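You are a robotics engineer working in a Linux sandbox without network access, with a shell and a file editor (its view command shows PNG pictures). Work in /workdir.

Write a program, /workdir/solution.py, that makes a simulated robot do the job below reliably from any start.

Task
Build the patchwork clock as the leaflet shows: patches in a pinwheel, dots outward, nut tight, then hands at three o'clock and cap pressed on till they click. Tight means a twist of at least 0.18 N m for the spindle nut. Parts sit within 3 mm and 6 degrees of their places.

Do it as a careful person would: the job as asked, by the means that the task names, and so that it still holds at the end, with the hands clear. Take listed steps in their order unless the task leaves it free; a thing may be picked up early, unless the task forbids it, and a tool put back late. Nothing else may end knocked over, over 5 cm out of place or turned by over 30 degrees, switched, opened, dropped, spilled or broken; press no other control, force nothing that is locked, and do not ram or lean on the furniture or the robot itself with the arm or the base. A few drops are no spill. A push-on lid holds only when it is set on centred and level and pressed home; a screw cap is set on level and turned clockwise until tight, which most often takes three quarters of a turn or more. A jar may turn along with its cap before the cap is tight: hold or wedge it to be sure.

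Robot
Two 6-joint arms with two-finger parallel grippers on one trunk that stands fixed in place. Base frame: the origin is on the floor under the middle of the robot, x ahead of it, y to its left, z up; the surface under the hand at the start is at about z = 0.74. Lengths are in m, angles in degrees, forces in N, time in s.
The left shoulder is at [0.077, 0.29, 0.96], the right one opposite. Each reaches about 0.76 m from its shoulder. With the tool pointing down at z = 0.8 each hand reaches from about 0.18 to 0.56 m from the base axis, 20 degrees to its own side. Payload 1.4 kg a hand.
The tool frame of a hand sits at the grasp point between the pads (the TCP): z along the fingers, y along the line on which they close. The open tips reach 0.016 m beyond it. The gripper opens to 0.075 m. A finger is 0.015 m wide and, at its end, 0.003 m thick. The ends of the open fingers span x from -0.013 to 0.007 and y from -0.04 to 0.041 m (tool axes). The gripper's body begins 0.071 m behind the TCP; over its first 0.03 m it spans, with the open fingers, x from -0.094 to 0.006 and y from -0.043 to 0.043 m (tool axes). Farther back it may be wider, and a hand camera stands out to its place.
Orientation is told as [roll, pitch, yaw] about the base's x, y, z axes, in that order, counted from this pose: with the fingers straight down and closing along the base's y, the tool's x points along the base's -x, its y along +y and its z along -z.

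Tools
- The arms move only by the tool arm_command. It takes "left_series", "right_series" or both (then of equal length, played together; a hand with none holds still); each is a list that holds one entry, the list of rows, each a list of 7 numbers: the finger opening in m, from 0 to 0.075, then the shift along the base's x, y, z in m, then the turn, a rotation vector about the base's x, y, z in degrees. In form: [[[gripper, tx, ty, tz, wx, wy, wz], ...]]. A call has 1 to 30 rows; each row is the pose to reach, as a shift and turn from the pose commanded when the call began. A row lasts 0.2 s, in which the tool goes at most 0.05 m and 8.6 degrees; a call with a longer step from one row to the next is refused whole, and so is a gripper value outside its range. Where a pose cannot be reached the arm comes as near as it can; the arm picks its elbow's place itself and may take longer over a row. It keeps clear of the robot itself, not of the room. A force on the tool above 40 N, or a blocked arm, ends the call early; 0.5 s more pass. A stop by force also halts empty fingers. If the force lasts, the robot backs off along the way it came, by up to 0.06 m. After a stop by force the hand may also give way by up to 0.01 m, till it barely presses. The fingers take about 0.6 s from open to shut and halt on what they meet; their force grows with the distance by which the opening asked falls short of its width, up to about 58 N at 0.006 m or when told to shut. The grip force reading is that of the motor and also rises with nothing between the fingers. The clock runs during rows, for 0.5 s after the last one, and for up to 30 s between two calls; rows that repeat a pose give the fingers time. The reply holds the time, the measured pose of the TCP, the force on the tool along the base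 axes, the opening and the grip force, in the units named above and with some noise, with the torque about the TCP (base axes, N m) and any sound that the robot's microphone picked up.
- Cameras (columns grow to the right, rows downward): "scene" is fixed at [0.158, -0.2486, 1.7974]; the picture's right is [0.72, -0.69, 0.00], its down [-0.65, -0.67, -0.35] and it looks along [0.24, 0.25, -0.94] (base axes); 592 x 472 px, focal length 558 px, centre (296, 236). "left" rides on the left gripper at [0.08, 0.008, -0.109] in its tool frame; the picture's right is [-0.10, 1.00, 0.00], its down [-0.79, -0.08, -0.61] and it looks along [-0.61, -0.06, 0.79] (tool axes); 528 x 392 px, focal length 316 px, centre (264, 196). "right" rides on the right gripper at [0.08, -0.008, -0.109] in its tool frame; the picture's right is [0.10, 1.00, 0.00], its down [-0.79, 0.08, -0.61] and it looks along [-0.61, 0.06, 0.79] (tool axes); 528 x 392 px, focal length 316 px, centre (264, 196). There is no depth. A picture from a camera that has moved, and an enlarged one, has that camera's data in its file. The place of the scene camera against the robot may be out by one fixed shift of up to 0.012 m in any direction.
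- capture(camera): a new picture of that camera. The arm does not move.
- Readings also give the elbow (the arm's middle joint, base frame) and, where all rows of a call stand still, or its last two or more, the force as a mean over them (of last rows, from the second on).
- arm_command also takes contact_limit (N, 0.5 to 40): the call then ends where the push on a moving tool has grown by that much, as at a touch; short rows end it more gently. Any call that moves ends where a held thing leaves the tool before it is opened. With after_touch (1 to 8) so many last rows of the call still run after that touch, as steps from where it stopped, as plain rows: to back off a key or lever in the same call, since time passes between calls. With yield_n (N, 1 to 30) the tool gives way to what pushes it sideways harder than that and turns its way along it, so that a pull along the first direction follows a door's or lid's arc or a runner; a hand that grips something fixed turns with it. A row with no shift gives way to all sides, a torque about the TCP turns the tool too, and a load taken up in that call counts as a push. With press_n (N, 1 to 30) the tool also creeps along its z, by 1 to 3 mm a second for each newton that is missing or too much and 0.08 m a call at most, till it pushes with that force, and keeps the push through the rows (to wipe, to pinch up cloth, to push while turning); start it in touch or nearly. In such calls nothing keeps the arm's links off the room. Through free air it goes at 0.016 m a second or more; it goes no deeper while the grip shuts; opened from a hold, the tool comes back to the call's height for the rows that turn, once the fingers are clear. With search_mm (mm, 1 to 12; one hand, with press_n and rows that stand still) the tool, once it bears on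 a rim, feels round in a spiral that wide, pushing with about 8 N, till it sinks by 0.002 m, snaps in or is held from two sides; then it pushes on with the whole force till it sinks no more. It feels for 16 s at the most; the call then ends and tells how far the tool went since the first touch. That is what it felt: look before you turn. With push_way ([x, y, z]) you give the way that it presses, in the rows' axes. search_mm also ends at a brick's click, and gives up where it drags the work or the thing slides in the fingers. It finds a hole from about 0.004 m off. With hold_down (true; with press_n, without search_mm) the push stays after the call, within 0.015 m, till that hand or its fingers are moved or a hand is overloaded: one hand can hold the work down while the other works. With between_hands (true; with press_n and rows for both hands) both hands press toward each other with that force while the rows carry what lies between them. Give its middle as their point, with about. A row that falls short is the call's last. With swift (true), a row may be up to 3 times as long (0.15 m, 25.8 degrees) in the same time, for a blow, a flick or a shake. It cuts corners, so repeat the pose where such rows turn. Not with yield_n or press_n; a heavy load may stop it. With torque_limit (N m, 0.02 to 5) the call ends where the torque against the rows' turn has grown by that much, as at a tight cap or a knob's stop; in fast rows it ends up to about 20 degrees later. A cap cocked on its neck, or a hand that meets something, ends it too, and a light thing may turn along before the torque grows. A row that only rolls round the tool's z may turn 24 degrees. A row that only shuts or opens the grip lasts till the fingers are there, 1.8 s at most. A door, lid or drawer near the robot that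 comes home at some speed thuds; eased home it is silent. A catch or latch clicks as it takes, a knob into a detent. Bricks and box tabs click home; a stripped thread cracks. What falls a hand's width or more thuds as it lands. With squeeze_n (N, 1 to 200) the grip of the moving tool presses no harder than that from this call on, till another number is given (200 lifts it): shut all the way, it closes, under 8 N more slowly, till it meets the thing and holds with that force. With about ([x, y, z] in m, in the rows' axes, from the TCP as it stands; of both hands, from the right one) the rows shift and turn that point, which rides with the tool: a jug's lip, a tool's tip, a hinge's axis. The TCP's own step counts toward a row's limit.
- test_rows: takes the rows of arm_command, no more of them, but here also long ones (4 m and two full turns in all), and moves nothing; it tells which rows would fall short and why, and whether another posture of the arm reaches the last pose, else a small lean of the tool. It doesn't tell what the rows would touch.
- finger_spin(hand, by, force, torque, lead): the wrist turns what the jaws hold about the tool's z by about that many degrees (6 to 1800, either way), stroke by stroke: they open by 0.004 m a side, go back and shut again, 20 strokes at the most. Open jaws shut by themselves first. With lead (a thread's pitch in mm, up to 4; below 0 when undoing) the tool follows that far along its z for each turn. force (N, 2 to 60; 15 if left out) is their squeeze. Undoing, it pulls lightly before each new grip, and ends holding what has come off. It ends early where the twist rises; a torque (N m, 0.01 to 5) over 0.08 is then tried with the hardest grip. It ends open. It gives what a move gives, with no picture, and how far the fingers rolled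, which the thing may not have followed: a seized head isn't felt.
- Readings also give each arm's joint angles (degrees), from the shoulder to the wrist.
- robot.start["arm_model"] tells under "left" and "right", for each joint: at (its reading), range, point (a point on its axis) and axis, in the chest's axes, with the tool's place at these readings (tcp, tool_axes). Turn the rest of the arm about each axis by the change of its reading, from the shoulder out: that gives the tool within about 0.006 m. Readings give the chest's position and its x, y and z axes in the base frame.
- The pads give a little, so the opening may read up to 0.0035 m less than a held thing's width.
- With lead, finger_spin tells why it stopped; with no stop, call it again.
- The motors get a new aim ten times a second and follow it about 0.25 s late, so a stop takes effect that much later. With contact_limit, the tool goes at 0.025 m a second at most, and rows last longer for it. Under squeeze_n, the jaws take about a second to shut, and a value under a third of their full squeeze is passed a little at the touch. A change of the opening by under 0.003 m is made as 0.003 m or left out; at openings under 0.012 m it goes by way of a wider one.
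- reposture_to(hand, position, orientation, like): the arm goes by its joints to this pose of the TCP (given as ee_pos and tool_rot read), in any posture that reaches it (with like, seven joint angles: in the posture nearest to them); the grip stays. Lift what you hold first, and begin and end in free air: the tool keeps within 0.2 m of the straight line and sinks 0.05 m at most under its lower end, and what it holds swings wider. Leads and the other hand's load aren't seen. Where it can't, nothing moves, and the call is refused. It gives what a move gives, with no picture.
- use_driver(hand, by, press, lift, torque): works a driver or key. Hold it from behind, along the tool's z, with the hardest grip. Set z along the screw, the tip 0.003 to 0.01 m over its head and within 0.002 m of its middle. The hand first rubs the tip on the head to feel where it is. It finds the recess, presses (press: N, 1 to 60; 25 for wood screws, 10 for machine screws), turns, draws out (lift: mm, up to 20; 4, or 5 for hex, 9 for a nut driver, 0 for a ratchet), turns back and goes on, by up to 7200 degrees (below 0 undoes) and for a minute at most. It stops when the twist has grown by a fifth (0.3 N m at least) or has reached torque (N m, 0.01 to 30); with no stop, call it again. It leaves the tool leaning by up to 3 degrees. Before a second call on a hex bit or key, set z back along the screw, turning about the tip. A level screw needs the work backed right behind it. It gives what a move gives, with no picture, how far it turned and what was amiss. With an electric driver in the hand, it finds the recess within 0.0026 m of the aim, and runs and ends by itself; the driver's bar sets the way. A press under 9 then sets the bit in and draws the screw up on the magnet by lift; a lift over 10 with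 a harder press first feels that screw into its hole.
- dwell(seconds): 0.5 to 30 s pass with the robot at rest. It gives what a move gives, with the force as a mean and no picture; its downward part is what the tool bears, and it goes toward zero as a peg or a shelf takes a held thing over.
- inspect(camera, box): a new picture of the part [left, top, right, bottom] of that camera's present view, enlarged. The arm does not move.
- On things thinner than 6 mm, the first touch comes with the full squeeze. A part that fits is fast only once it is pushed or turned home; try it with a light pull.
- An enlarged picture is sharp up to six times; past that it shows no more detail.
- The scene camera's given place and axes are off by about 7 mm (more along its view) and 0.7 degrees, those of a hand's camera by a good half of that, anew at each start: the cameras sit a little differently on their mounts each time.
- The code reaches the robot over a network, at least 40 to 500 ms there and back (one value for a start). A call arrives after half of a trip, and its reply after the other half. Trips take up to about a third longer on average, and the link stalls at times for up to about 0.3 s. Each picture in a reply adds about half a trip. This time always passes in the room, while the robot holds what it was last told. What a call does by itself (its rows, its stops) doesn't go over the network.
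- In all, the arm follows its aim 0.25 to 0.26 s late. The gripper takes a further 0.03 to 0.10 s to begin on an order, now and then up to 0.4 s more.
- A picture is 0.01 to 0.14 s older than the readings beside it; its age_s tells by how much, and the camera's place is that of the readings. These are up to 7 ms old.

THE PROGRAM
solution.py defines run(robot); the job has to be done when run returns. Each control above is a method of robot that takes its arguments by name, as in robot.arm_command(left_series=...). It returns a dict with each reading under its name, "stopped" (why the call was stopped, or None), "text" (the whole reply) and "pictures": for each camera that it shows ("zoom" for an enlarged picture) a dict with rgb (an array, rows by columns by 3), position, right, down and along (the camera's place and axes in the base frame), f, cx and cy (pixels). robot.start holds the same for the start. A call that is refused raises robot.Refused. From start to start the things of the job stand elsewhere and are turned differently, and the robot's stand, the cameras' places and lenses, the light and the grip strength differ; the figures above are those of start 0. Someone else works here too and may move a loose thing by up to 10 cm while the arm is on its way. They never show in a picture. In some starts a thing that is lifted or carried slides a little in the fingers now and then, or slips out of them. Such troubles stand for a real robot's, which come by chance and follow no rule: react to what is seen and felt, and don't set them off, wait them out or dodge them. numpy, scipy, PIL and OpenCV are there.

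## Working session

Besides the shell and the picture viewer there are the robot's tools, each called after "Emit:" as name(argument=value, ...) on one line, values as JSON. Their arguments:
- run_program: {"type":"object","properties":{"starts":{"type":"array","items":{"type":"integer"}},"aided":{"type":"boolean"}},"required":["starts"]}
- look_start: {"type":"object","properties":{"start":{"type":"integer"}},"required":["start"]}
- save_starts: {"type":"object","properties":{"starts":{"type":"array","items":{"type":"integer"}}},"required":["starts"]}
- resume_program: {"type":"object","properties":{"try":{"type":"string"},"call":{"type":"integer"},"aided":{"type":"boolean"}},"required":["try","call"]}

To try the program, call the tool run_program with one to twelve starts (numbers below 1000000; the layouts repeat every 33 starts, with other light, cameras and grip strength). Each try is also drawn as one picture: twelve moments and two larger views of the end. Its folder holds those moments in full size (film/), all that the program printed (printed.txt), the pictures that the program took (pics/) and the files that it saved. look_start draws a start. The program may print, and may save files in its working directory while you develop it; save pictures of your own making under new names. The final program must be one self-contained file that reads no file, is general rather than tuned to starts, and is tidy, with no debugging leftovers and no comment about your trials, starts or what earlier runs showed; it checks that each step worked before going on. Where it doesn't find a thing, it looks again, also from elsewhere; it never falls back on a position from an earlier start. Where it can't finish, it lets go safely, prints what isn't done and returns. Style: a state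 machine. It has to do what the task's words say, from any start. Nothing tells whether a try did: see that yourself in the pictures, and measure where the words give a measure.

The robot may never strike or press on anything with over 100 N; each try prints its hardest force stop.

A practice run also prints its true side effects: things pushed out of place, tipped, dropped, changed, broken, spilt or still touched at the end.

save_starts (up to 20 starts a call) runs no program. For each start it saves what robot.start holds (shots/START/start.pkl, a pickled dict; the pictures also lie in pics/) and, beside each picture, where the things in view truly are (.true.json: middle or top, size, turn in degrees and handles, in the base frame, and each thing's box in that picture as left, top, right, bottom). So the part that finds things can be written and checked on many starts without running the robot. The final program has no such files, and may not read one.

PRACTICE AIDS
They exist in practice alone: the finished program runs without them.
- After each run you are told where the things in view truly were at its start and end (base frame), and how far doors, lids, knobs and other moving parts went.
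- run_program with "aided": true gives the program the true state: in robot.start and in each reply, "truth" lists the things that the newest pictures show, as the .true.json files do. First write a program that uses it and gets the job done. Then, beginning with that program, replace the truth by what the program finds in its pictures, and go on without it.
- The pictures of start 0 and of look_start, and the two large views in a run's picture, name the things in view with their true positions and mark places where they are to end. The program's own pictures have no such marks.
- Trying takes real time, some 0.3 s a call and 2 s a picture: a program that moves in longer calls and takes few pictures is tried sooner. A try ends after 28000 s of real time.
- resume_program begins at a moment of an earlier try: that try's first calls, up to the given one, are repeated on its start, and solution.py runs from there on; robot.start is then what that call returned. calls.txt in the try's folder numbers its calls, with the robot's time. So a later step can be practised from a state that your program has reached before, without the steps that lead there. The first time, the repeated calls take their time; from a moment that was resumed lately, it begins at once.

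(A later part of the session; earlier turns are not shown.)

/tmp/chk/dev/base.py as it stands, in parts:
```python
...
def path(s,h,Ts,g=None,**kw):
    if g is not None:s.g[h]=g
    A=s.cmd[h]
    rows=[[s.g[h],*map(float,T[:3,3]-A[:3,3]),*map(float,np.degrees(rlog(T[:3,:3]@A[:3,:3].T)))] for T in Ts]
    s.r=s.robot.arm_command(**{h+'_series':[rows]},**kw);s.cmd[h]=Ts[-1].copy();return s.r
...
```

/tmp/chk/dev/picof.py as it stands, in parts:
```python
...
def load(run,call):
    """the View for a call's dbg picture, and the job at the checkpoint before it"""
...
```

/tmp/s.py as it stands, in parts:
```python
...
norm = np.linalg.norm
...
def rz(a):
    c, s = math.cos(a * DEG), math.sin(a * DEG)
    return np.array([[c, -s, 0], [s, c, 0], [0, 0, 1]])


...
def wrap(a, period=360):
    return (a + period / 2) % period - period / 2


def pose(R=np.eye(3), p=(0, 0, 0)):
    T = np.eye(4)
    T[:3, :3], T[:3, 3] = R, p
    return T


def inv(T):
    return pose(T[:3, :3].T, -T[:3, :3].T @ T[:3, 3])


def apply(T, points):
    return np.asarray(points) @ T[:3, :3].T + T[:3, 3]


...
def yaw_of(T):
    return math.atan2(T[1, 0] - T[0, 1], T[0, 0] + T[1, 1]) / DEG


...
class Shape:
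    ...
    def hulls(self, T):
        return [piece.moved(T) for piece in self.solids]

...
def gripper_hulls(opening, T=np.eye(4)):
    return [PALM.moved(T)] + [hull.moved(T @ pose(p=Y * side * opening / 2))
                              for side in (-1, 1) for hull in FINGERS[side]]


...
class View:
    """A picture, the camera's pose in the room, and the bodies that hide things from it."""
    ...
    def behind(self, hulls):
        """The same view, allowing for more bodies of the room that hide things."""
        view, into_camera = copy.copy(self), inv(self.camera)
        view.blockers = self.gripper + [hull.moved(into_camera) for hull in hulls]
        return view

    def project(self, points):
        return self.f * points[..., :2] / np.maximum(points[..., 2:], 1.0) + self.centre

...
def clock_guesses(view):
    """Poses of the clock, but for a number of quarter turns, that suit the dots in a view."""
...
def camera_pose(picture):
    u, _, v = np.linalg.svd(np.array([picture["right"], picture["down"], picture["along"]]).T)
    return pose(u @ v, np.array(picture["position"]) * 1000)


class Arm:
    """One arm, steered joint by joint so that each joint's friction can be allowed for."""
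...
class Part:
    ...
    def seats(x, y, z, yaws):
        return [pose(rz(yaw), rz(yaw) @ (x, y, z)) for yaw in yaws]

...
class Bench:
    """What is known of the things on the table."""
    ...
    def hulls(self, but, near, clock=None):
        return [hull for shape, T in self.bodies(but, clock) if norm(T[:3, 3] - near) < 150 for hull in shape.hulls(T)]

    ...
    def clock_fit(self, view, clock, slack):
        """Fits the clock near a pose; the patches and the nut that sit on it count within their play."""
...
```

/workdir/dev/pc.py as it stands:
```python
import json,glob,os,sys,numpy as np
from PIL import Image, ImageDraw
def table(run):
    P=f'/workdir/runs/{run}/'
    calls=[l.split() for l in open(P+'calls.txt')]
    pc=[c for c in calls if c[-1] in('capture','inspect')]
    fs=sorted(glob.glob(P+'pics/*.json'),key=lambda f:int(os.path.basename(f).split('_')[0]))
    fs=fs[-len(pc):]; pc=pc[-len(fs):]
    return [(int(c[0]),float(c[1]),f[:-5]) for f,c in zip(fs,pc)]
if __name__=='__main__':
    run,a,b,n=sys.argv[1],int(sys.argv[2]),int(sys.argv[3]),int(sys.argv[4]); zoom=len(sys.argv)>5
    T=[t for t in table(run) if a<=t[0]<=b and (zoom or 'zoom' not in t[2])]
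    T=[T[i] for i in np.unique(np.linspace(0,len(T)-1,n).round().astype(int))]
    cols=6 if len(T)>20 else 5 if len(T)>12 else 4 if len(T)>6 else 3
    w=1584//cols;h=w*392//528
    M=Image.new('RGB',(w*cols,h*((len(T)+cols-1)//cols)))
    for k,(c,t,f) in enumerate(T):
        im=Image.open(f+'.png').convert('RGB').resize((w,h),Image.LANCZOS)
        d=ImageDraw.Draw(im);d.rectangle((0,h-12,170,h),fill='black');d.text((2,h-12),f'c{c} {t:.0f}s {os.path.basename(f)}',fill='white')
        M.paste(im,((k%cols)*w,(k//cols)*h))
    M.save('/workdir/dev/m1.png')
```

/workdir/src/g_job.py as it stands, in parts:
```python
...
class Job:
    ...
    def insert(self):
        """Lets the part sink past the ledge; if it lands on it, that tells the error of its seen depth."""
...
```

```bash
cd /workdir; cat src/c_vision.py; grep -n "def strip_shape" -A14 src/b_shapes.py; grep -n "def patch_shape" -A16 src/b_shapes.py; grep -n "def tamping" -B1 -A24 src/f_plan.py; grep -n "^[A-Z_, ]* = " src/f_plan.py src/b_shapes.py; cat dev/devsol.py
```

```text
from b_shapes import *  #DEV


# ---------------------------------------------------------------- seeing

# Range of hue, weights of log red, green and blue that give the strength, and its least value.
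COLOURS = {
    "red": ((-25, 10), (1, -1, 0), 0.45),
    "glossy red": ((-25, 30), (1, -1, 0), 0.3),
    "brown": ((8, 31), (2, -2, 0), 0.5),
    "brass": ((22, 60), (0.4, 0.4, -0.8), 0.5),
    "yellow": ((38, 64), (0, 1, -1), 0.5),
    "green": ((95, 157), (-1, 1, 0), 0.25),
    "teal": ((158, 200), (-1, 1, 0), 0.35),
    "blue": ((205, 245), (-1, 0, 1), 0.45),
}
BLACKEST_OTHER = 0.62
MOST_TINT = 1.0


def sample(image, pixels):
    pixels = pixels.astype(np.float32)
    return cv2.remap(image, pixels[..., 0], pixels[..., 1], cv2.INTER_LINEAR, borderMode=cv2.BORDER_REPLICATE)


class View:
    """A picture, the camera's pose in the room, and the bodies that hide things from it."""

    def __init__(self, picture, camera, gripper):
        self.rgb = np.ascontiguousarray(picture["rgb"], np.uint8)
        self.image = cv2.GaussianBlur(self.rgb.astype(np.float32), (0, 0), 0.8)
        self.f, self.centre = picture["f"], np.array([picture["cx"], picture["cy"]]) - 0.5
        self.size = np.array(self.rgb.shape[1::-1])
        self.camera, self.gripper, self.blockers = camera, gripper, gripper
        self._strengths = {}

    def behind(self, hulls):
        """The same view, allowing for more bodies of the room that hide things."""
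        view, into_camera = copy.copy(self), inv(self.camera)
        view.blockers = self.gripper + [hull.moved(into_camera) for hull in hulls]
        return view

    def project(self, points):
        return self.f * points[..., :2] / np.maximum(points[..., 2:], 1.0) + self.centre

    def rays(self, pixels):
        flat = (np.asarray(pixels, float) - self.centre) / self.f
        return unit(np.concatenate([flat, np.ones_like(flat[..., :1])], -1))

    def on_level(self, pixels, z):
        """Where the pixels' rays meet the level z of the room."""
        rays, eye = self.rays(pixels) @ self.camera[:3, :3].T, self.camera[:3, 3]
        return eye + rays * (z - eye[2]) / np.minimum(rays[..., 2:], -1e-3)

    def contains(self, pixels, margin=4):
        return ((pixels > margin) & (pixels < self.size - 1 - margin)).all(-1)

    def strength(self, colour):
        """How strongly each pixel shows a colour, and the least that a thing of that colour shows."""
        if colour not in self._strengths:
            if colour in COLOURS:
                (low, high), weights, least = COLOURS[colour]
                hue = cv2.cvtColor(self.image, cv2.COLOR_RGB2HSV)[..., 0]
                gate = np.clip(((high - low) / 2 + 3 - np.abs(wrap(hue - (low + high) / 2))) / 3, 0, 1)
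                value = gate * cv2.transform(cv2.log(self.image + 10), np.array([weights], np.float32))
            elif colour == "black":
                red, green, blue = cv2.split(cv2.log((self.image + 10) / 265))
                lightest = np.maximum(red, green)
                tint = np.maximum(lightest, blue) - np.minimum(np.minimum(red, green), blue)
                value, least = -lightest * np.clip((MOST_TINT - tint) / 0.4, 0.2, 1), BLACKEST_OTHER
            else:
                value, least = cv2.log((self.image[..., 0] + 10) / 265), -1.6
            self._strengths[colour] = value, least
        return self._strengths[colour]

    def paint(self, canvas, corners, value, origin=(0, 0), scale=1.0):
        pixels = np.clip((self.project(corners) - origin) * scale, -2e4, 2e4)
        cv2.fillConvexPoly(canvas, cv2.convexHull(np.rint(pixels * 8).astype(np.int32)), value, shift=3)

    def hidden(self):
        if "hidden" not in self._strengths:
            mask = np.zeros(self.rgb.shape[:2], np.uint8)
            for hull in self.gripper:
                self.paint(mask, hull.corners, 1)
            self._strengths["hidden"] = cv2.dilate(mask, np.ones((int(self.f / 70) | 1,) * 2, np.uint8)) > 0
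        return self._strengths["hidden"]

    def shows(self, points):
        """Whether each point of the room is in the picture and not behind the gripper."""
        pixels = self.project(apply(inv(self.camera), points))
        column, row = np.clip(pixels, 0, self.size - 1).astype(int).T
        return self.contains(pixels) & ~self.hidden()[row, column]

    def colour_at(self, colour, points):
        strength, least = self.strength(colour)
        return sample(strength, self.project(apply(inv(self.camera), points))[None])[0] > least

    def draw(self, shape, T, origin, scale, size):
        """A small picture of the labels that the shape would show."""
        canvas, eye = np.zeros((size, size), np.uint8), inv(T)[:3, 3]
        order = range(len(shape.pieces))
        for i in order if eye[2] > 0 else reversed(order):
            self.paint(canvas, apply(T, shape.pieces[i].corners), shape.labels[i], origin, scale)
        for corners, normal, label in shape.marks:
            if label == LIGHT and (eye - corners[0]) @ normal > 0:
                self.paint(canvas, apply(T, corners), label, origin, scale)
        return canvas


class Edges:
    """The edges of a shape at a pose, each matched to the likeliest edge of the picture near it."""

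    def __init__(self, view, shape, T, reach):
        points, tangent, out, kind, weight, glossy = shape.visible_edges(T)
        pixels = view.project(points)
        rays, distance = unit(points), norm(points, axis=1)
        keep = view.contains(pixels) & (first_hit(view.blockers, rays, 0.5) > distance)
        if shape.colour == "black":
            on_black = np.isfinite(first_hit([hull for hull in view.blockers if hull.black], rays, 0.5))
            kind = np.where(on_black, CREASE, kind)
        self.share_seen = weight[keep].sum() / max(weight.sum(), 1e-9)
        self.points, self.pixels, self.kind, self.weight = points[keep], pixels[keep], kind[keep], weight[keep]
        along = unit(view.project(self.points + 0.1 * tangent[keep]) - self.pixels)
        self.normal = along[:, ::-1] * (1, -1)
        outward = view.project(self.points + 0.1 * out[keep]) - self.pixels
        self.normal *= np.where((self.normal * outward).sum(1) < 0, -1, 1)[:, None]
        self.offset, self.quality, self.coloured = np.zeros((3, len(self.points)))
        if len(self.points):
            self._match(view, shape.edge_colour, along, glossy[keep], reach)

    def _match(self, view, colour, along, glossy, reach):
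        window = int(np.clip(reach / 2.5, 3, 8))
        steps = np.arange(-reach - window, reach + window + 1)
        line = self.pixels[:, None] + steps[:, None] * self.normal[:, None]
        profile = sum(sample(view.image, line + k * along[:, None]) for k in (-1.2, 0, 1.2)) / 3
        slope = norm(np.gradient(profile, axis=1), axis=2)
        middle = np.arange(window, len(steps) - window)

        def sides(values):
            total = np.cumsum(np.pad(values, ((0, 0), (1, 0))), axis=1)
            return ((total[:, middle] - total[:, middle - window]) / window,
                    (total[:, middle + window + 1] - total[:, middle + 1]) / window)

        strength, least = view.strength(colour)
        inner, outer = sides(sample(strength, line))
        light_in, light_out = sides(np.log(profile.min(2) + 10))
        peak, kind = slope[:, middle], self.kind[:, None]
        own = np.clip((inner - least) / 0.15 + 1, 0, 1)
        own_beyond, step = outer > least - 0.1, 4 * peak / (norm(profile[:, middle], axis=2) + 15)
        contrast = np.select([kind == OUTLINE, kind == LIGHT_INSIDE, kind == DARK_INSIDE],
                             [own * (inner - outer), light_in - light_out, light_out - light_in],
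                             own * own_beyond * step)
        sheen = glossy[:, None] * (1 - own) * np.clip((np.exp(light_in) - 90) / 30, 0, 1)
        contrast = np.maximum(contrast, sheen * (own_beyond | (kind == OUTLINE)) * np.minimum(step, 0.1))
        quality = np.tanh(contrast / 0.25) * np.clip((peak - 1.0) / 3, 0, 1)
        quality *= (peak >= slope[:, middle - 1]) & (peak > slope[:, middle + 1])
        best = (quality * np.sqrt(peak) * np.exp(-(steps[middle] / reach) ** 2)).argmax(1)
        rows, at = np.arange(len(best)), middle[best]
        before, here, after = (slope[rows, at + k] for k in (-1, 0, 1))
        self.offset = steps[at] + np.clip((after - before) / np.maximum(4 * here - 2 * (before + after), 1e-6), -1, 1)
        self.quality, self.coloured = quality[rows, best], own[rows, best]

    def jacobian(self, view, origin):
        """Pixels of offset for each millimetre and degree of a step of the pose."""
        depth = self.points[:, 2:]
        shift = np.c_[self.normal, -(self.normal * self.points[:, :2] / depth).sum(1)] * view.f / depth
        return np.c_[shift, np.cross(self.points - origin, shift) * DEG]

    def score(self, tolerance, among=True):
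        weight = among * self.weight * np.where(self.kind == CREASE, 0.4, 1)
        found = weight * np.minimum(self.quality / 0.25, 1) * np.exp(-(self.offset / tolerance) ** 2 / 2)
        pale = found @ ((self.kind <= CREASE) & (self.coloured < 0.3))
        sure = found.sum() - pale
        return (sure + min(0.8 * pale, 2 * sure)) / (weight.sum() + 2)


class Fit:
    """The pose of a shape in a camera's frame, refined on the edges of the picture."""

    def __init__(self, view, shape, T, slack, spread=(30, 30)):
        """Searches up to slack millimetres from T; spread is how far it is likely to be shifted and turned."""
        self.view, self.shape, self.start = view, shape, T
        scale = view.f / max(T[2, 3], 30)
        stiffness = np.diag(np.repeat(spread, 3) ** -2.0)
        if shape.bladed and shape.edge_on(T):
            stiffness[3:, 3:] += 10 * np.outer(T[:3, 2], T[:3, 2])
        reach, self.noise = min(slack * scale, 45), 0.35 + shape.roughness * scale
        last = max(3, int(3 * self.noise))
        reaches = []
        while reach > last:
            reaches.append(int(reach))
            reach *= 0.7
        for reach in reaches + [last] * 3:
            edges = Edges(view, shape, T, reach)
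            J, pull, step = edges.jacobian(view, T[:3, 3]), step_between(T, self.start), np.zeros(6)
            for width in np.geomspace(reach * 0.6, max(reach / 6, self.noise), 4):
                weight = edges.weight * edges.quality / (1 + ((edges.offset - J @ step) / width / 1.5) ** 2) ** 2
                weighted = J.T * weight / (2 * width) ** 2
                self.information = weighted @ J
                step = np.linalg.solve(self.information + stiffness, weighted @ edges.offset + stiffness @ pull)
            T = stepped(T, step / max(1, norm(step[3:]) / 10))
        self.T, self.edges = T, Edges(view, shape, T, last)
        self.score, self.share_seen = self.edges.score(1.5 * self.noise), self.edges.share_seen
        if shape.bladed and shape.edge_on(T):
            # Only the two ends of its hub tell a hand that is seen edge-on from any dark line.
            ends = np.abs(self.edges.normal @ unit(T[:2, 2])) < 0.3
            self.score *= min(self.edges.score(2.5 * self.noise, ends) + 0.15, 1)

    @property
    def in_room(self):
        return self.view.camera @ self.T

    @cached_property
    def on_body(self):
        return self.shape.pieces[-1].moved(self.T).distance(self.edges.points) < 1

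    @property
    def body_score(self):
        """The score without the blade of a hand, which any dark line can feign."""
        return self.edges.score(1.5 * self.noise, self.on_body)

    @property
    def shows_blade(self):
        return (~self.on_body).sum() > 12 and self.edges.score(1.5 * self.noise, ~self.on_body) > 0.45

    @property
    def outlines_blade(self):
        """Whether the blade's whole outline is found, point and all."""
        return self.edges.score(1.5 * self.noise, ~self.on_body & (self.edges.kind == OUTLINE)) > 0.85

    @property
    def lacks_print(self):
        return print_agreement(self.view, self.shape, self.T) < 0.33

    @property
    def shows_top(self):
        return self.T[:3, 2] @ self.T[:3, 3] < 0

    @property
    def shows_hole(self):
        """Whether the face that is turned to the camera is dark in its middle."""
        rings = [at_height(circle(radius), 2 * self.shape.middle[2] * self.shows_top) for radius in (1, 4.5)]
        inner, outer = sample(self.view.image[..., 0], self.view.project(apply(self.T, rings)))
        return np.percentile(inner, 30) < 0.6 * np.percentile(outer, 30)

    @property
    def standout(self):
        """By how much the body shows its colour more strongly than most of what lies round it."""
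        corners = self.view.project(apply(self.T, self.shape.pieces[-1].corners))
        spokes = cv2.convexHull(corners.astype(np.float32))[:, 0] - corners.mean(0)
        strength, _ = self.view.strength(self.shape.colour)
        rings = sample(strength, corners.mean(0) + np.multiply.outer((0.3, 0.55, 0.8, 1.25, 1.45), spokes))
        return np.percentile(np.median(rings[:3]) - rings[3:].min(0), 30)


def spots(view, colour, level, smallest, largest):
    """The places, at a level of the room, of the sharply bounded spots of a colour and a size in mm2."""
    strength, least = view.strength(colour)
    sharpness = cv2.morphologyEx(strength, cv2.MORPH_GRADIENT, np.ones((3, 3), np.uint8)) * ~view.hidden()
    found = []
    for threshold in least + np.arange(0, 1.5 if colour == "black" else 0.75, 0.12):
        mask = ((strength > threshold) & ~view.hidden()).astype(np.uint8)
        for contour in cv2.findContours(mask, cv2.RETR_LIST, cv2.CHAIN_APPROX_NONE)[0]:
            area, rim = -cv2.contourArea(contour, True), contour[:, 0]
            if area > 12:
                place = view.on_level(rim.mean(0), level)
                if smallest < area * (apply(inv(view.camera), place)[2] / view.f) ** 2 < largest:
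                    found.append((np.percentile(sharpness[rim[:, 1], rim[:, 0]], [20, 50]).mean(), place))
    kept = []
    for clearness, place in sorted(found, key=lambda entry: -entry[0]):
        if clearness > 0.12 and all(norm(place - other) > 18 for other in kept):
            kept.append(place)
    return kept


def edge_field(strength, seen, faint):
    """A field whose sum over a region tells how well sharp edges enclose it."""
    slope_y, slope_x = np.gradient(cv2.GaussianBlur(strength, (0, 0), 1))
    steepness = np.hypot(slope_x, slope_y)
    gain = seen * steepness / (steepness ** 2 + faint ** 2)
    return -np.gradient(slope_x * gain, axis=1) - np.gradient(slope_y * gain, axis=0)


def guesses(view, shape, place, rotations):
    """For each rotation, the pose near a place of the room whose outline fits best; the likeliest first."""
    size, centre = 48, shape.middle
    place = apply(inv(view.camera), place)
    scale = size * place[2] / (view.f * 1.15 * shape.span)
    origin = view.project(place) - size / 2 / scale
    crop = np.c_[np.eye(2) * 3 * scale, 1 + 3 * (size / 2 - origin * scale)]
    strength, least = view.strength(shape.colour)
    strength = cv2.warpAffine(strength, crop, (6 * size, 6 * size), borderMode=cv2.BORDER_REPLICATE)
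    seen = cv2.warpAffine((~view.hidden()).astype(np.uint8), crop, (6 * size, 6 * size))
    field = edge_field(strength, seen * (cv2.dilate(strength, np.ones((7, 7))) > least), 0.04)
    field = cv2.GaussianBlur(cv2.resize(field, (2 * size, 2 * size), interpolation=cv2.INTER_AREA), (0, 0), 0.6)
    found = []
    for R in rotations:
        R = view.camera[:3, :3].T @ R
        T = pose(R, place - R @ centre)
        drawn = (view.draw(shape, T, origin - 1 / (3 * scale), 3 * scale, 3 * size) == BODY).astype(np.float32)
        drawn = cv2.resize(drawn, (size, size), interpolation=cv2.INTER_AREA)
        _, match, _, at = cv2.minMaxLoc(cv2.matchTemplate(field, drawn, cv2.TM_CCORR))
        shift = np.r_[(np.array(at) - size / 2) / scale * place[2] / view.f, 0]
        found.append((match / (np.hypot(*np.gradient(drawn)).sum() + 1) ** 0.6, shifted(T, shift)))
    return [T for _, T in sorted(found, key=lambda entry: -entry[0])]


def followed(view, shape, T, slack, spread=(6, 3)):
    """A fit near a pose in the room; the search is widened up to the slack if a narrow one fails."""
    T = inv(view.camera) @ T
    fit = Fit(view, shape, T, min(slack, 5), spread)
    if slack > 5:
        for shift in at_height(circle(0.7 * slack, 8), 0):
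            if fit.score < 0.55:
                fit = max(fit, Fit(view, shape, shifted(T, shift), 5, spread), key=by_score)
    return fit


def better(fit, other):
    """The other fit if it is clearly better, and not just for taking more of its edges to be hidden."""
    return other if other.score * min(other.share_seen / max(fit.share_seen, 0.01), 1) > fit.score + 0.03 else fit


def polished(fit):
    """The best of a fit and of new fits begun near it."""
    upward, tilts = fit.T[:3, 2], [(3, np.r_[0, 0, 0, 7 * axis]) for axis in (X, -X, Y, -Y)]
    shifts = [(4, np.r_[shift * upward, 0, 0, 0]) for shift in (6, -6)]
    for slack, step in [(6, np.zeros(6)), *shifts, *tilts, (1.5, np.zeros(6))]:
        if fit.score < 0.85:
            fit = better(fit, Fit(fit.view, fit.shape, stepped(fit.T, step), slack))
    return turned_by_print(fit) if fit.shape.faces else fit


def turned_by_print(fit):
    """Of the poses that have the same outline as a fit, the one that the print or the tenon clearly speaks for."""
    flips = [np.eye(4), pose(rx(180), Z * fit.shape.corners[:, 2].max())]
    turns = [pose(rz(yaw)) @ flip for flip in flips for yaw in range(0, 360, fit.shape.outline_symmetry)]
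    agreement = np.nan_to_num([print_agreement(fit.view, fit.shape, fit.T @ T) - 0.2 * (T[2, 2] < 0) for T in turns])
    if agreement.max() > max(agreement[0], 0.05) + 0.25:
        note("  print turned", agreement)  #DEV
        return Fit(fit.view, fit.shape, fit.T @ turns[agreement.argmax()], 3)
    return fit


def right_way_up(fit):
    """Sets right the fit of a cap or a hand, which look much the same on their other face."""
    if fit.shape.blind_hole and not fit.shape.edge_on(fit.T) and fit.shows_hole == fit.shows_top:
        return Fit(fit.view, fit.shape, fit.T @ pose(rx(180), 2 * fit.shape.middle), 2)
    if fit.shape.bladed:
        T = fit.in_room
        flat = inv(fit.view.camera) @ pose(rz(math.atan2(T[1, 0], T[0, 0]) / DEG), apply(T, Z) - Z)
        for start, spread in ((fit.T @ pose(rx(180), 2 * Z), 30), (flat, 3)):
            fit = better(fit, Fit(fit.view, fit.shape, start, 4, (30, spread)))
    return fit


def print_agreement(view, shape, T):
    """The correlation of the picture's lightness with a shape's print or tenon at a pose; nan if neither shows."""
    for normal, points, light in shape.faces:
        points = apply(T, points)
        pixels = view.project(points)
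        seen = view.contains(pixels) & (first_hit(view.blockers, unit(points), 1) > norm(points, axis=1))
        if unit(points.mean(0)) @ T[:3, :3] @ normal < -0.2 and min(seen[light].sum(), seen[~light].sum()) > 8:
            colours = sample(view.image, pixels[None])[0][seen]
            covariance = np.cov(2 * colours.min(1) - colours.max(1), light[seen])
            return covariance[0, 1] / math.sqrt((covariance[0, 0] + 50) * (covariance[1, 1] + 0.005))
    return math.nan


def fused(T, fits):
    """The pose near T of a carrier, from fits of things that ride on it, each with its play in the carrier's axes."""
    information, pull, axes = np.diag([0.01] * 3 + [0.2] * 3), np.zeros(6), np.kron(np.eye(2), T[:3, :3])
    for fit, play in fits:
        lever = np.eye(6)
        lever[:3, 3:] = np.cross(np.eye(3), fit.start[:3, 3] - T[:3, 3]).T * DEG
        depth = np.r_[unit(fit.T[:3, 3]), 0, 0, 0] * norm(play[:3])
        doubt = axes * play ** 2 @ axes.T + np.outer(depth, depth)
        weight = lever.T @ np.linalg.solve(np.eye(6) + fit.information @ doubt, fit.information)
        information, pull = information + weight @ lever, pull + weight @ step_between(fit.start, fit.T)
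    return stepped(T, np.linalg.solve(information, pull))


def by_score(fit):
    return fit.score


def dark_dots(view):
    """The pixels of small dark dots on a light ground."""
    grey = view.image[..., 0]
    ground = cv2.morphologyEx(grey, cv2.MORPH_CLOSE, np.ones((15, 15), np.uint8))
    mask = ((grey < 0.72 * ground) & (ground > 110) & ~view.hidden()).astype(np.uint8)
    _, _, boxes, middles = cv2.connectedComponentsWithStats(mask)
    width, height, area = boxes[:, 2:].T
    return middles[(area > 2) & (area > 0.45 * width * height) & (np.maximum(width, height) < 16)]


def clock_guesses(view):
    """Poses of the clock, but for a number of quarter turns, that suit the dots in a view."""
    pixels = dark_dots(view)
    places = view.on_level(pixels, CLOCK_FLOOR + RIM_DOTS[0, 2])
    pixels, seen = pixels[on_bench(places)], places[on_bench(places), :2] @ (1, 1j)
    model, found = RIM_DOTS[:, :2] @ (1, 1j), {}
    for (a, b), (i, j) in itertools.product(itertools.permutations(seen, 2), [(0, 1), (1, 2), (0, 2), (1, 3)]):
        factor = (b - a) / (model[j] - model[i])
        if 0.85 < abs(factor) < 1.15:
            gaps = np.abs((a + (model - model[i]) * factor)[:, None] - seen)
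            near = gaps.min(1) < 9
            if near.sum() >= 4:
                found[frozenset(gaps.argmin(1)[near])] = RIM_DOTS[near], pixels[gaps.argmin(1)[near]]
    for points, matched in sorted(found.values(), key=lambda entry: -len(entry[0]))[:4]:
        flat = (matched - view.centre) / view.f
        _, vectors, shifts, _ = cv2.solvePnPGeneric(points, flat, np.eye(3), None, flags=cv2.SOLVEPNP_IPPE)
        for vector, shift in zip(vectors, shifts):
            T = view.camera @ pose(turn(vector.ravel() / DEG), shift.ravel())
            if tilt_of(T) < 14 and abs(T[2, 3] - CLOCK_FLOOR) < 50:
                yield T


def on_bench(points):
    """Whether points lie over the part of the table that is in front of the leaflet."""
    return (points[..., 0] > 160) & (points[..., 0] < 720) & (np.abs(points[..., 1]) < 580)
177:def strip_shape():
178-    """The dot lies toward +x."""
179-    shape = Shape("brown").bulk(rectangle(14.5, 5.5), -TENON, 0).block(rectangle(28, 11.3), 0, 8.1, 1.2)
180-    return shape.light_print(circle(5.05, 20, 19), 8.5, 180)
181-
182-
183-def square_shape():
184-    shape = Shape("green", 1.3).block(rectangle(11.3, 11.3), 0, 18, 0.8)
185-    return shape.mark(circle(5.65), 18, DARK_INSIDE, 0.6).mark(circle(5.65), 0, DARK_INSIDE, 0.6, -1)
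186-
187-
188-def nut_shape():
189-    return Shape("brass", 1.0, 0.2).ring(12.8, 9).bore(5.53, 9, 1.5)
190-
191-
171:def patch_shape(colour):
172-    """The cream half lies on the side of +y and -x."""
173-    shape = Shape(colour, 2.5).bulk(rectangle(14.5, 14.5), -TENON, 0).block(rectangle(28.05, 28.05), 0, 18, 1.1)
174-    return shape.light_print(rectangle(27, 27)[:3], 18.25, 90)
175-
176-
177-def strip_shape():
178-    """The dot lies toward +x."""
179-    shape = Shape("brown").bulk(rectangle(14.5, 5.5), -TENON, 0).block(rectangle(28, 11.3), 0, 8.1, 1.2)
180-    return shape.light_print(circle(5.05, 20, 19), 8.5, 180)
181-
182-
183-def square_shape():
184-    shape = Shape("green", 1.3).block(rectangle(11.3, 11.3), 0, 18, 0.8)
185-    return shape.mark(circle(5.65), 18, DARK_INSIDE, 0.6).mark(circle(5.65), 0, DARK_INSIDE, 0.6, -1)
186-
187-
235-
236:    def tamping(self, seat):
237-        """The tool's best first pose in the clock's frame for working a strip home, from each end in turn."""
238-        points, found = apply(inv(self.bench.clock), self.points), []
239-        points, ends = points[points[:, 2] > FACE_TOP + 2], ROCKING if self.part.fastenings % 2 else SHOVING
240-        for azimuth, pitch in itertools.product(range(-150, 181, 30), (6, 18, 30)):
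241-            grasp = shifted(grasp_pose(self.part, azimuth, pitch), (4 * math.cos(azimuth * DEG), 0, 10))
242-            T, last = (seat @ shifted(grasp, along * X) for along in ends)
243-            gap = min(clearance(shifted(tool, -3 * Z), 0, 0, points) for tool in (T, last))
244-            cost = (abs(wrap(azimuth, 180)) + abs(azimuth) / 2) / 100 + 2 * math.exp(-gap / 2) if gap > 0 else math.inf
245-            found += [Choice(cost + strain(arm, self.bench.clock @ shifted(T, HOVER * Z), True), arm, T, 0.0)
246-                      for arm in self.arms]
247-        return cheapest(found)
248-
249-    def tumbled_grasp(self):
250-        """The grasp with which a part that lies on its side or back can be turned farthest toward upright."""
251-        part, found = self.part, []
252-        up = max((sign * axis for axis in (X, Y, Z) for sign in (1, -1)), key=lambda axis: part.T[2, :3] @ axis)
253-        past_middle = min(np.ptp(part.body @ up) / 2 - 2, 6)
254-        lying = pose(turn_onto(Z, up), part.hub - up * part.tips)
255-        azimuths = range(0, 360, 15 if up[2] and not part.symmetry else 90)
256-        for arm, azimuth, pitch in itertools.product(self.arms, azimuths, (-42, -25, 0, 15, 30, 42)):
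257-            grasp = lying @ grasp_pose(part, azimuth, pitch)
258-            by_faces, along_blade = abs(grasp[2, 1]) > 0.5, part.shape.bladed and abs(grasp[0, 1]) > 0.5
259-            grasp = grasp if by_faces else shifted(grasp, -up * past_middle)
260-            choice = Choice() if along_blade else self.taking(arm, part.T, grasp)
src/f_plan.py:6:HOVER = 32.0
src/f_plan.py:7:STROKE_HOVER = 16.0
src/f_plan.py:8:SLIDE = 45.0
src/f_plan.py:9:SHOVING, ROCKING = (49, 20), (-22, 13)  # between which places along a strip the fingers move to work it home
src/f_plan.py:10:RUBBING_OVAL = (13, 5)  # how far they rub along and across it
src/f_plan.py:11:RELAY_COST = 3.0
src/f_plan.py:12:PITCHES = (-42, -30, -20, -10, 0, 6, 12, 18, 24, 30, 36, 42)
src/f_plan.py:13:HUB_FACET = 22.5  # a hand's hub rolls in the fingers unless it is gripped at a multiple of this angle
src/f_plan.py:14:TRUNK_FRONT, TRUNK_TOP = 165.0, 960.0
src/f_plan.py:15:FINGER_Z, FINGER_REAR, FINGER_THICKNESS = np.array(FINGER_SECTIONS)[::-1].T
src/f_plan.py:36:OUTER_CORNERS = gripper_corners(50)
src/f_plan.py:55:    R = ry(-pitch) @ DOWN
src/f_plan.py:221:            R = rx(roll) @ ry(-pitch) @ DOWN
src/f_plan.py:291:            R = rz(yaw) @ rx(roll) @ ry(-pitch) @ DOWN
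src/f_plan.py:337:        R = rz(heading(arm, target) + ease * swing) @ ry(-pitch - lean) @ rx(ease * roll) @ DOWN
src/f_plan.py:338:        T = pose(R, target - R @ (arm.mount[:3, 3] + distance * sight))
src/b_shapes.py:6:OUTLINE, CREASE, LIGHT_INSIDE, DARK_INSIDE = range(4)
src/b_shapes.py:7:BODY, LIGHT, OTHER = 1, 2, 3
src/b_shapes.py:8:TABLE = 740.0
src/b_shapes.py:9:CLOCK_FLOOR = TABLE + 30
src/b_shapes.py:10:PITCH = 40.5
src/b_shapes.py:11:TENON = 6.0
src/b_shapes.py:12:FACE_TOP = 18.0
src/b_shapes.py:13:SPINDLE_TOP = 55.0
src/b_shapes.py:14:THREAD_LEAD = 1.5
src/b_shapes.py:15:SPINDLE_STEPS = [(SPINDLE_TOP, 1.6), (49.0, 2.6), (39.0, 3.6), (28.5, 5.0)]  # top and radius of each step
src/b_shapes.py:16:RIM_DOTS = np.array([rz(90 * quarter) @ (76, 43.88 * side, 4.45) for quarter in range(4) for side in (-1, 1)])
src/b_shapes.py:211:        R = rz(90 * quarter)[:2, :2].T
src/b_shapes.py:233:FINGER_SECTIONS = [(15.8, -5, 2.7), (-12.5, -28, 7.8), (-30, -45, 15.5), (-42, -63, 23), (-48, -88, 36),
src/b_shapes.py:235:FINGER_FRONT = 6.5
src/b_shapes.py:244:FINGERS = {side: finger_hulls(side) for side in (-1, 1)}
src/b_shapes.py:245:PALM = Hull.prism(rectangle(50, 48, -44), -90, -57, black=True)
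import os
os.environ['OPENBLAS_NUM_THREADS']='1'
import sys,traceback
sys.path.insert(0,'/workdir/src')
from g_job import *
def main(robot,resume=None,hook=None,after=None,pics=True,skip=()):
    TR["skip"]=skip
    robot=Counted(robot);TR['pics']=pics;TR['hook']=hook
    try:
        if resume: job,state=restore(resume,robot)
        else: job=Job(robot);state=job.begin
        if after: after(job,state)
        else: job.run(state)
    except StopIteration: pass
    except Exception:
        note(traceback.format_exc());print(traceback.format_exc()[-600:])
    note('END',TR['t'])
    try: verdict(robot.capture(camera='scene').get('truth'))
    except Exception: note(traceback.format_exc())
def verdict(truth):
    if not truth: return
    c=[t for t in truth if t['name']=='clock board'][0];R=rz(c['yaw']+90);o=np.array(c['centre'])*1000-R@(12,0,0);o[2]=0
    out=[];bad=[];k=0;n=0
    for t in truth:
        p=R.T@(np.array(t['centre'])*1000-o);y=t['yaw']-c['yaw'];nm=t['name']
        if nm=='clock patch': w=rz(-90*k)@(40.5,40.5,776);y=wrap(y+90*k);k+=1
        elif nm=='hour strip': a=90*round(math.atan2(p[1],p[0])/DEG/90);w=rz(a)@(40.5,0,771);y=wrap(y-a)
        elif nm=='centre square': w=(0,0,779);y=wrap(y,90)
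        elif nm=='spindle nut': w=(0,0,792.5);y=0
        elif nm=='hour hand': w=(0,-18.5,803.5);y=wrap(y)
        elif nm=='minute hand': w=(30,0,813.5);y=wrap(y)
        elif nm=='spindle cap': w=(0,0,825);y=0
        else: continue
        n+=1;d=norm(p-w);tl=min(t['tilt'],180-t['tilt']);s=f"{nm.split()[-1]} {d:.1f}/{y:.0f}/{tl}";out.append(s)
        if d>2.8 or abs(y)>5.5 or tl>5.5: bad.append(s)
    note('VERDICT','OK' if n==13 and not bad else f'BAD seen {n} {bad}');note('  truth',' '.join(out))
def is_start(robot,*ns):
    def key(s): return np.r_[s['left_ee_pos'],s['right_ee_pos'],s['pictures']['scene']['position']]
    return any(np.abs(key(robot.start)-key(pickle.load(open(f'/workdir/shots/{n}/start.pkl','rb')))).max()<6e-4 for n in ns)
```

```bash
cd /workdir; sed -n 690,850p runs/081_start365/calls.txt | awk '{printf "%s:%s ", $1,substr($4,1,3)}'; python3 dev/pc.py 081_start365 779 830 30 z; cp dev/m1.png dev/m365d.png; cat runs/081_start365/pics/1413_zoom.json
```

```text
690:arm 691:ins 692:arm 693:rep 694:ins 695:cap 696:ins 697:arm 698:cap 699:arm 700:cap 701:arm 702:cap 703:arm 704:cap 705:arm 706:cap 707:arm 708:ins 709:cap 710:arm 711:cap 712:arm 713:cap 714:arm 715:cap 716:arm 717:cap 718:arm 719:cap 720:arm 721:cap 722:arm 723:ins 724:cap 725:arm 726:cap 727:arm 728:cap 729:arm 730:ins 731:cap 732:arm 733:ins 734:cap 735:arm 736:cap 737:arm 738:cap 739:arm 740:cap 741:arm 742:cap 743:arm 744:cap 745:arm 746:cap 747:arm 748:cap 749:arm 750:cap 751:arm 752:cap 753:arm 754:cap 755:arm 756:cap 757:arm 758:cap 759:arm 760:cap 761:arm 762:cap 763:arm 764:cap 765:arm 766:cap 767:arm 768:cap 769:arm 770:cap 771:arm 772:cap 773:arm 774:cap 775:arm 776:cap 777:arm 778:ins 779:cap 780:arm 781:cap 782:arm 783:ins 784:arm 785:rep 786:ins 787:cap 788:ins 789:arm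 790:cap 791:arm 792:cap 793:arm 794:cap 795:arm 796:arm 797:arm 798:ins 799:cap 800:arm 801:arm 802:arm 803:arm 804:arm 805:cap 806:ins 807:arm 808:rep 809:cap 810:ins 811:ins 812:ins 813:ins 814:ins 815:ins 816:ins 817:ins 818:ins 819:arm 820:rep 821:cap 822:ins 823:arm 824:rep 825:cap 826:ins 827:arm 828:rep 829:arm 830:rep 831:ins 832:ins 833:arm 834:ins 835:arm 836:ins 837:arm 838:ins 839:arm 840:ins 841:arm 842:arm 843:ins 844:arm 845:rep 846:ins 847:cap 848:ins 849:arm 850:cap {"position": [0.4619, 0.1196, 1.0035], "right": [0.957, -0.2889, 0.027], "down": [-0.2543, -0.7908, 0.5568], "along": [-0.1396, -0.5397, -0.8302], "f": 1006.7, "cx": 327.6, "cy": 623.4, "age_s": 0.05}
```

View /workdir/dev/m365d.png

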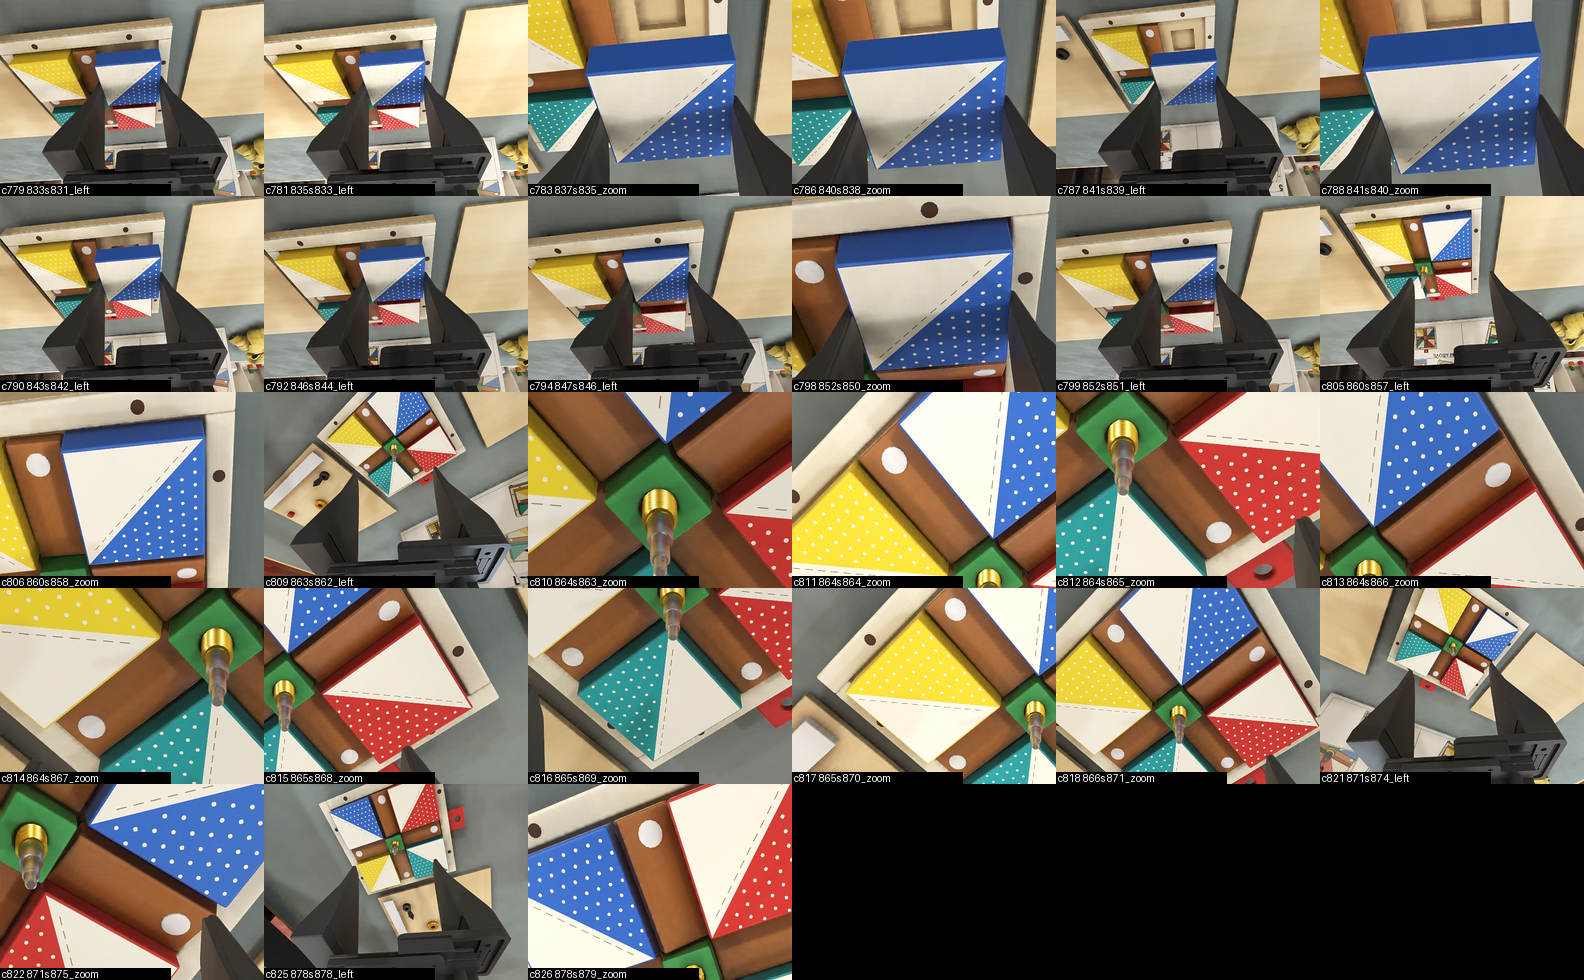

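```bash
cd /workdir; nproc; cat > dev/revset.py <<'E'
import sys; sys.path.insert(0,'/workdir/dev')
from devsol import *
import json,pickle,glob
from PIL import Image
from pc import table
from multiprocessing import Pool
TR['f']=open('/dev/null','w')
class R: start=pickle.load(open('/workdir/shots/0/start.pkl','rb'))
ARMS={n:Arm(R,n) for n in('left','right')}
def pic(f):
    p=json.load(open(f+'.json'));p['rgb']=np.array(Image.open(f+'.png').convert('RGB'));return p
def groups(run):
    T=table(run);G=[]
    for c,t,f in T:
        if 'zoom' not in f: G.append([(c,f)])
        elif G and G[-1][-1][0]==c-1: G[-1].append((c,f))
    out=[];last=None
    for g in G:
        if len(g)>=10: n=len(g)-1;rid=g[0][0];out.append((rid,n,g));last=g[-1][0]
        elif last and g[0][0]-last in(3,5) and len(g)>1: out.append((rid,n,g));last=g[-1][0]
        else: last=None
    return out
def work(run):
    rows=[]
    for rid,n,g in groups(run):
        b=Bench();p=pic(g[0][1]);arm=ARMS[g[0][1].split('_')[-1]];gr=gripper_hulls(75,inv(arm.mount))
        P=b.parts
        for q in P[:n]: q.seat=q.seats[0]
        for i in range(4): P[1+i].seat=P[1+i].seats[i]
        v=View(p,camera_pose(p),gr)
        fits=[b.clock_fit(v,T@pose(rz(90*round(wrap(-yaw_of(T))/90))),4) for T in clock_guesses(v)]
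        if not fits: continue
        fit=max(fits,key=by_score)
        if fit.score<.55: continue
        C=pose(p=(450,0,770));cam=C@inv(fit.T);b.clock=C
        fit=b.clock_fit(View(p,cam,gr),C,3);cam=C@inv(fit.T)
        for c,f in g[1:]:
            z=View(pic(f),cam,gr)
            def d(q):
                px=z.project(apply(inv(cam)@C@q.seat,q.shape.corners));return norm((px.min(0)+px.max(0))/2-(264,196))+abs((np.ptp(px,axis=0)/(528,392)).max()-.75)*100
            k=min(range(n),key=lambda k:d(P[k]))
            if len(g)>=10:
                i=c-g[0][0]-1
                k=min(range(1,5),key=lambda k:d(P[k])) if 1<=i<=4 else i
            rows.append(dict(run=run,rid=rid,n=n,c=c,f=f,cam=cam,k=k,arm=arm.name))
    return rows
def setup(r):
    b=Bench();P=b.parts;b.clock=C=pose(p=(450,0,770))
    for q in P[:r['n']]: q.seat=q.seats[0]
    for i in range(4): P[1+i].seat=P[1+i].seats[i]
    part=P[r['k']];T=C@part.seat
    v=View(pic(r['f']),r['cam'],gripper_hulls(75,inv(ARMS[r['arm']].mount))).behind(b.hulls(part.shape,T[:3,3]))
    return b,part,v,C
if __name__=='__main__':
    runs=[os.path.basename(d) for d in sorted(glob.glob('/workdir/runs/081_*')+glob.glob('/workdir/runs/076_*')+glob.glob('/workdir/runs/072_*')+glob.glob('/workdir/runs/062_start309')) if os.path.isdir(d+'/pics')]
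    with Pool() as p: rows=sum(p.map(work,runs,1),[])
    pickle.dump(rows,open('/workdir/dev/revset.pkl','wb'));print(len(runs),len(rows))
E
time timeout 300 python3 dev/revset.py; python3 dev/pc.py 081_start365 500 660 30 z; cp dev/m1.png dev/m365e.png
```

```text
2multiprocessing.pool.RemoteTraceback: 
"""
Traceback (most recent call last):
  File "/workdir/dev/revset.py", line 41, in work
    k=min(range(n),key=lambda k:d(P[k]))
  File "/workdir/dev/revset.py", line 41, in <lambda>
    k=min(range(n),key=lambda k:d(P[k]))
                                  ~^^^
IndexError: list index out of range
"""

The above exception was the direct cause of the following exception:

Traceback (most recent call last):
  File "/workdir/dev/revset.py", line 56, in <module>
    with Pool() as p: rows=sum(p.map(work,runs,1),[])
                               ~~~~~^^^^^^^^^^^^^
IndexError: list index out of range

real	1m53.280s
user	3m33.543s
sys	0m2.171s
```

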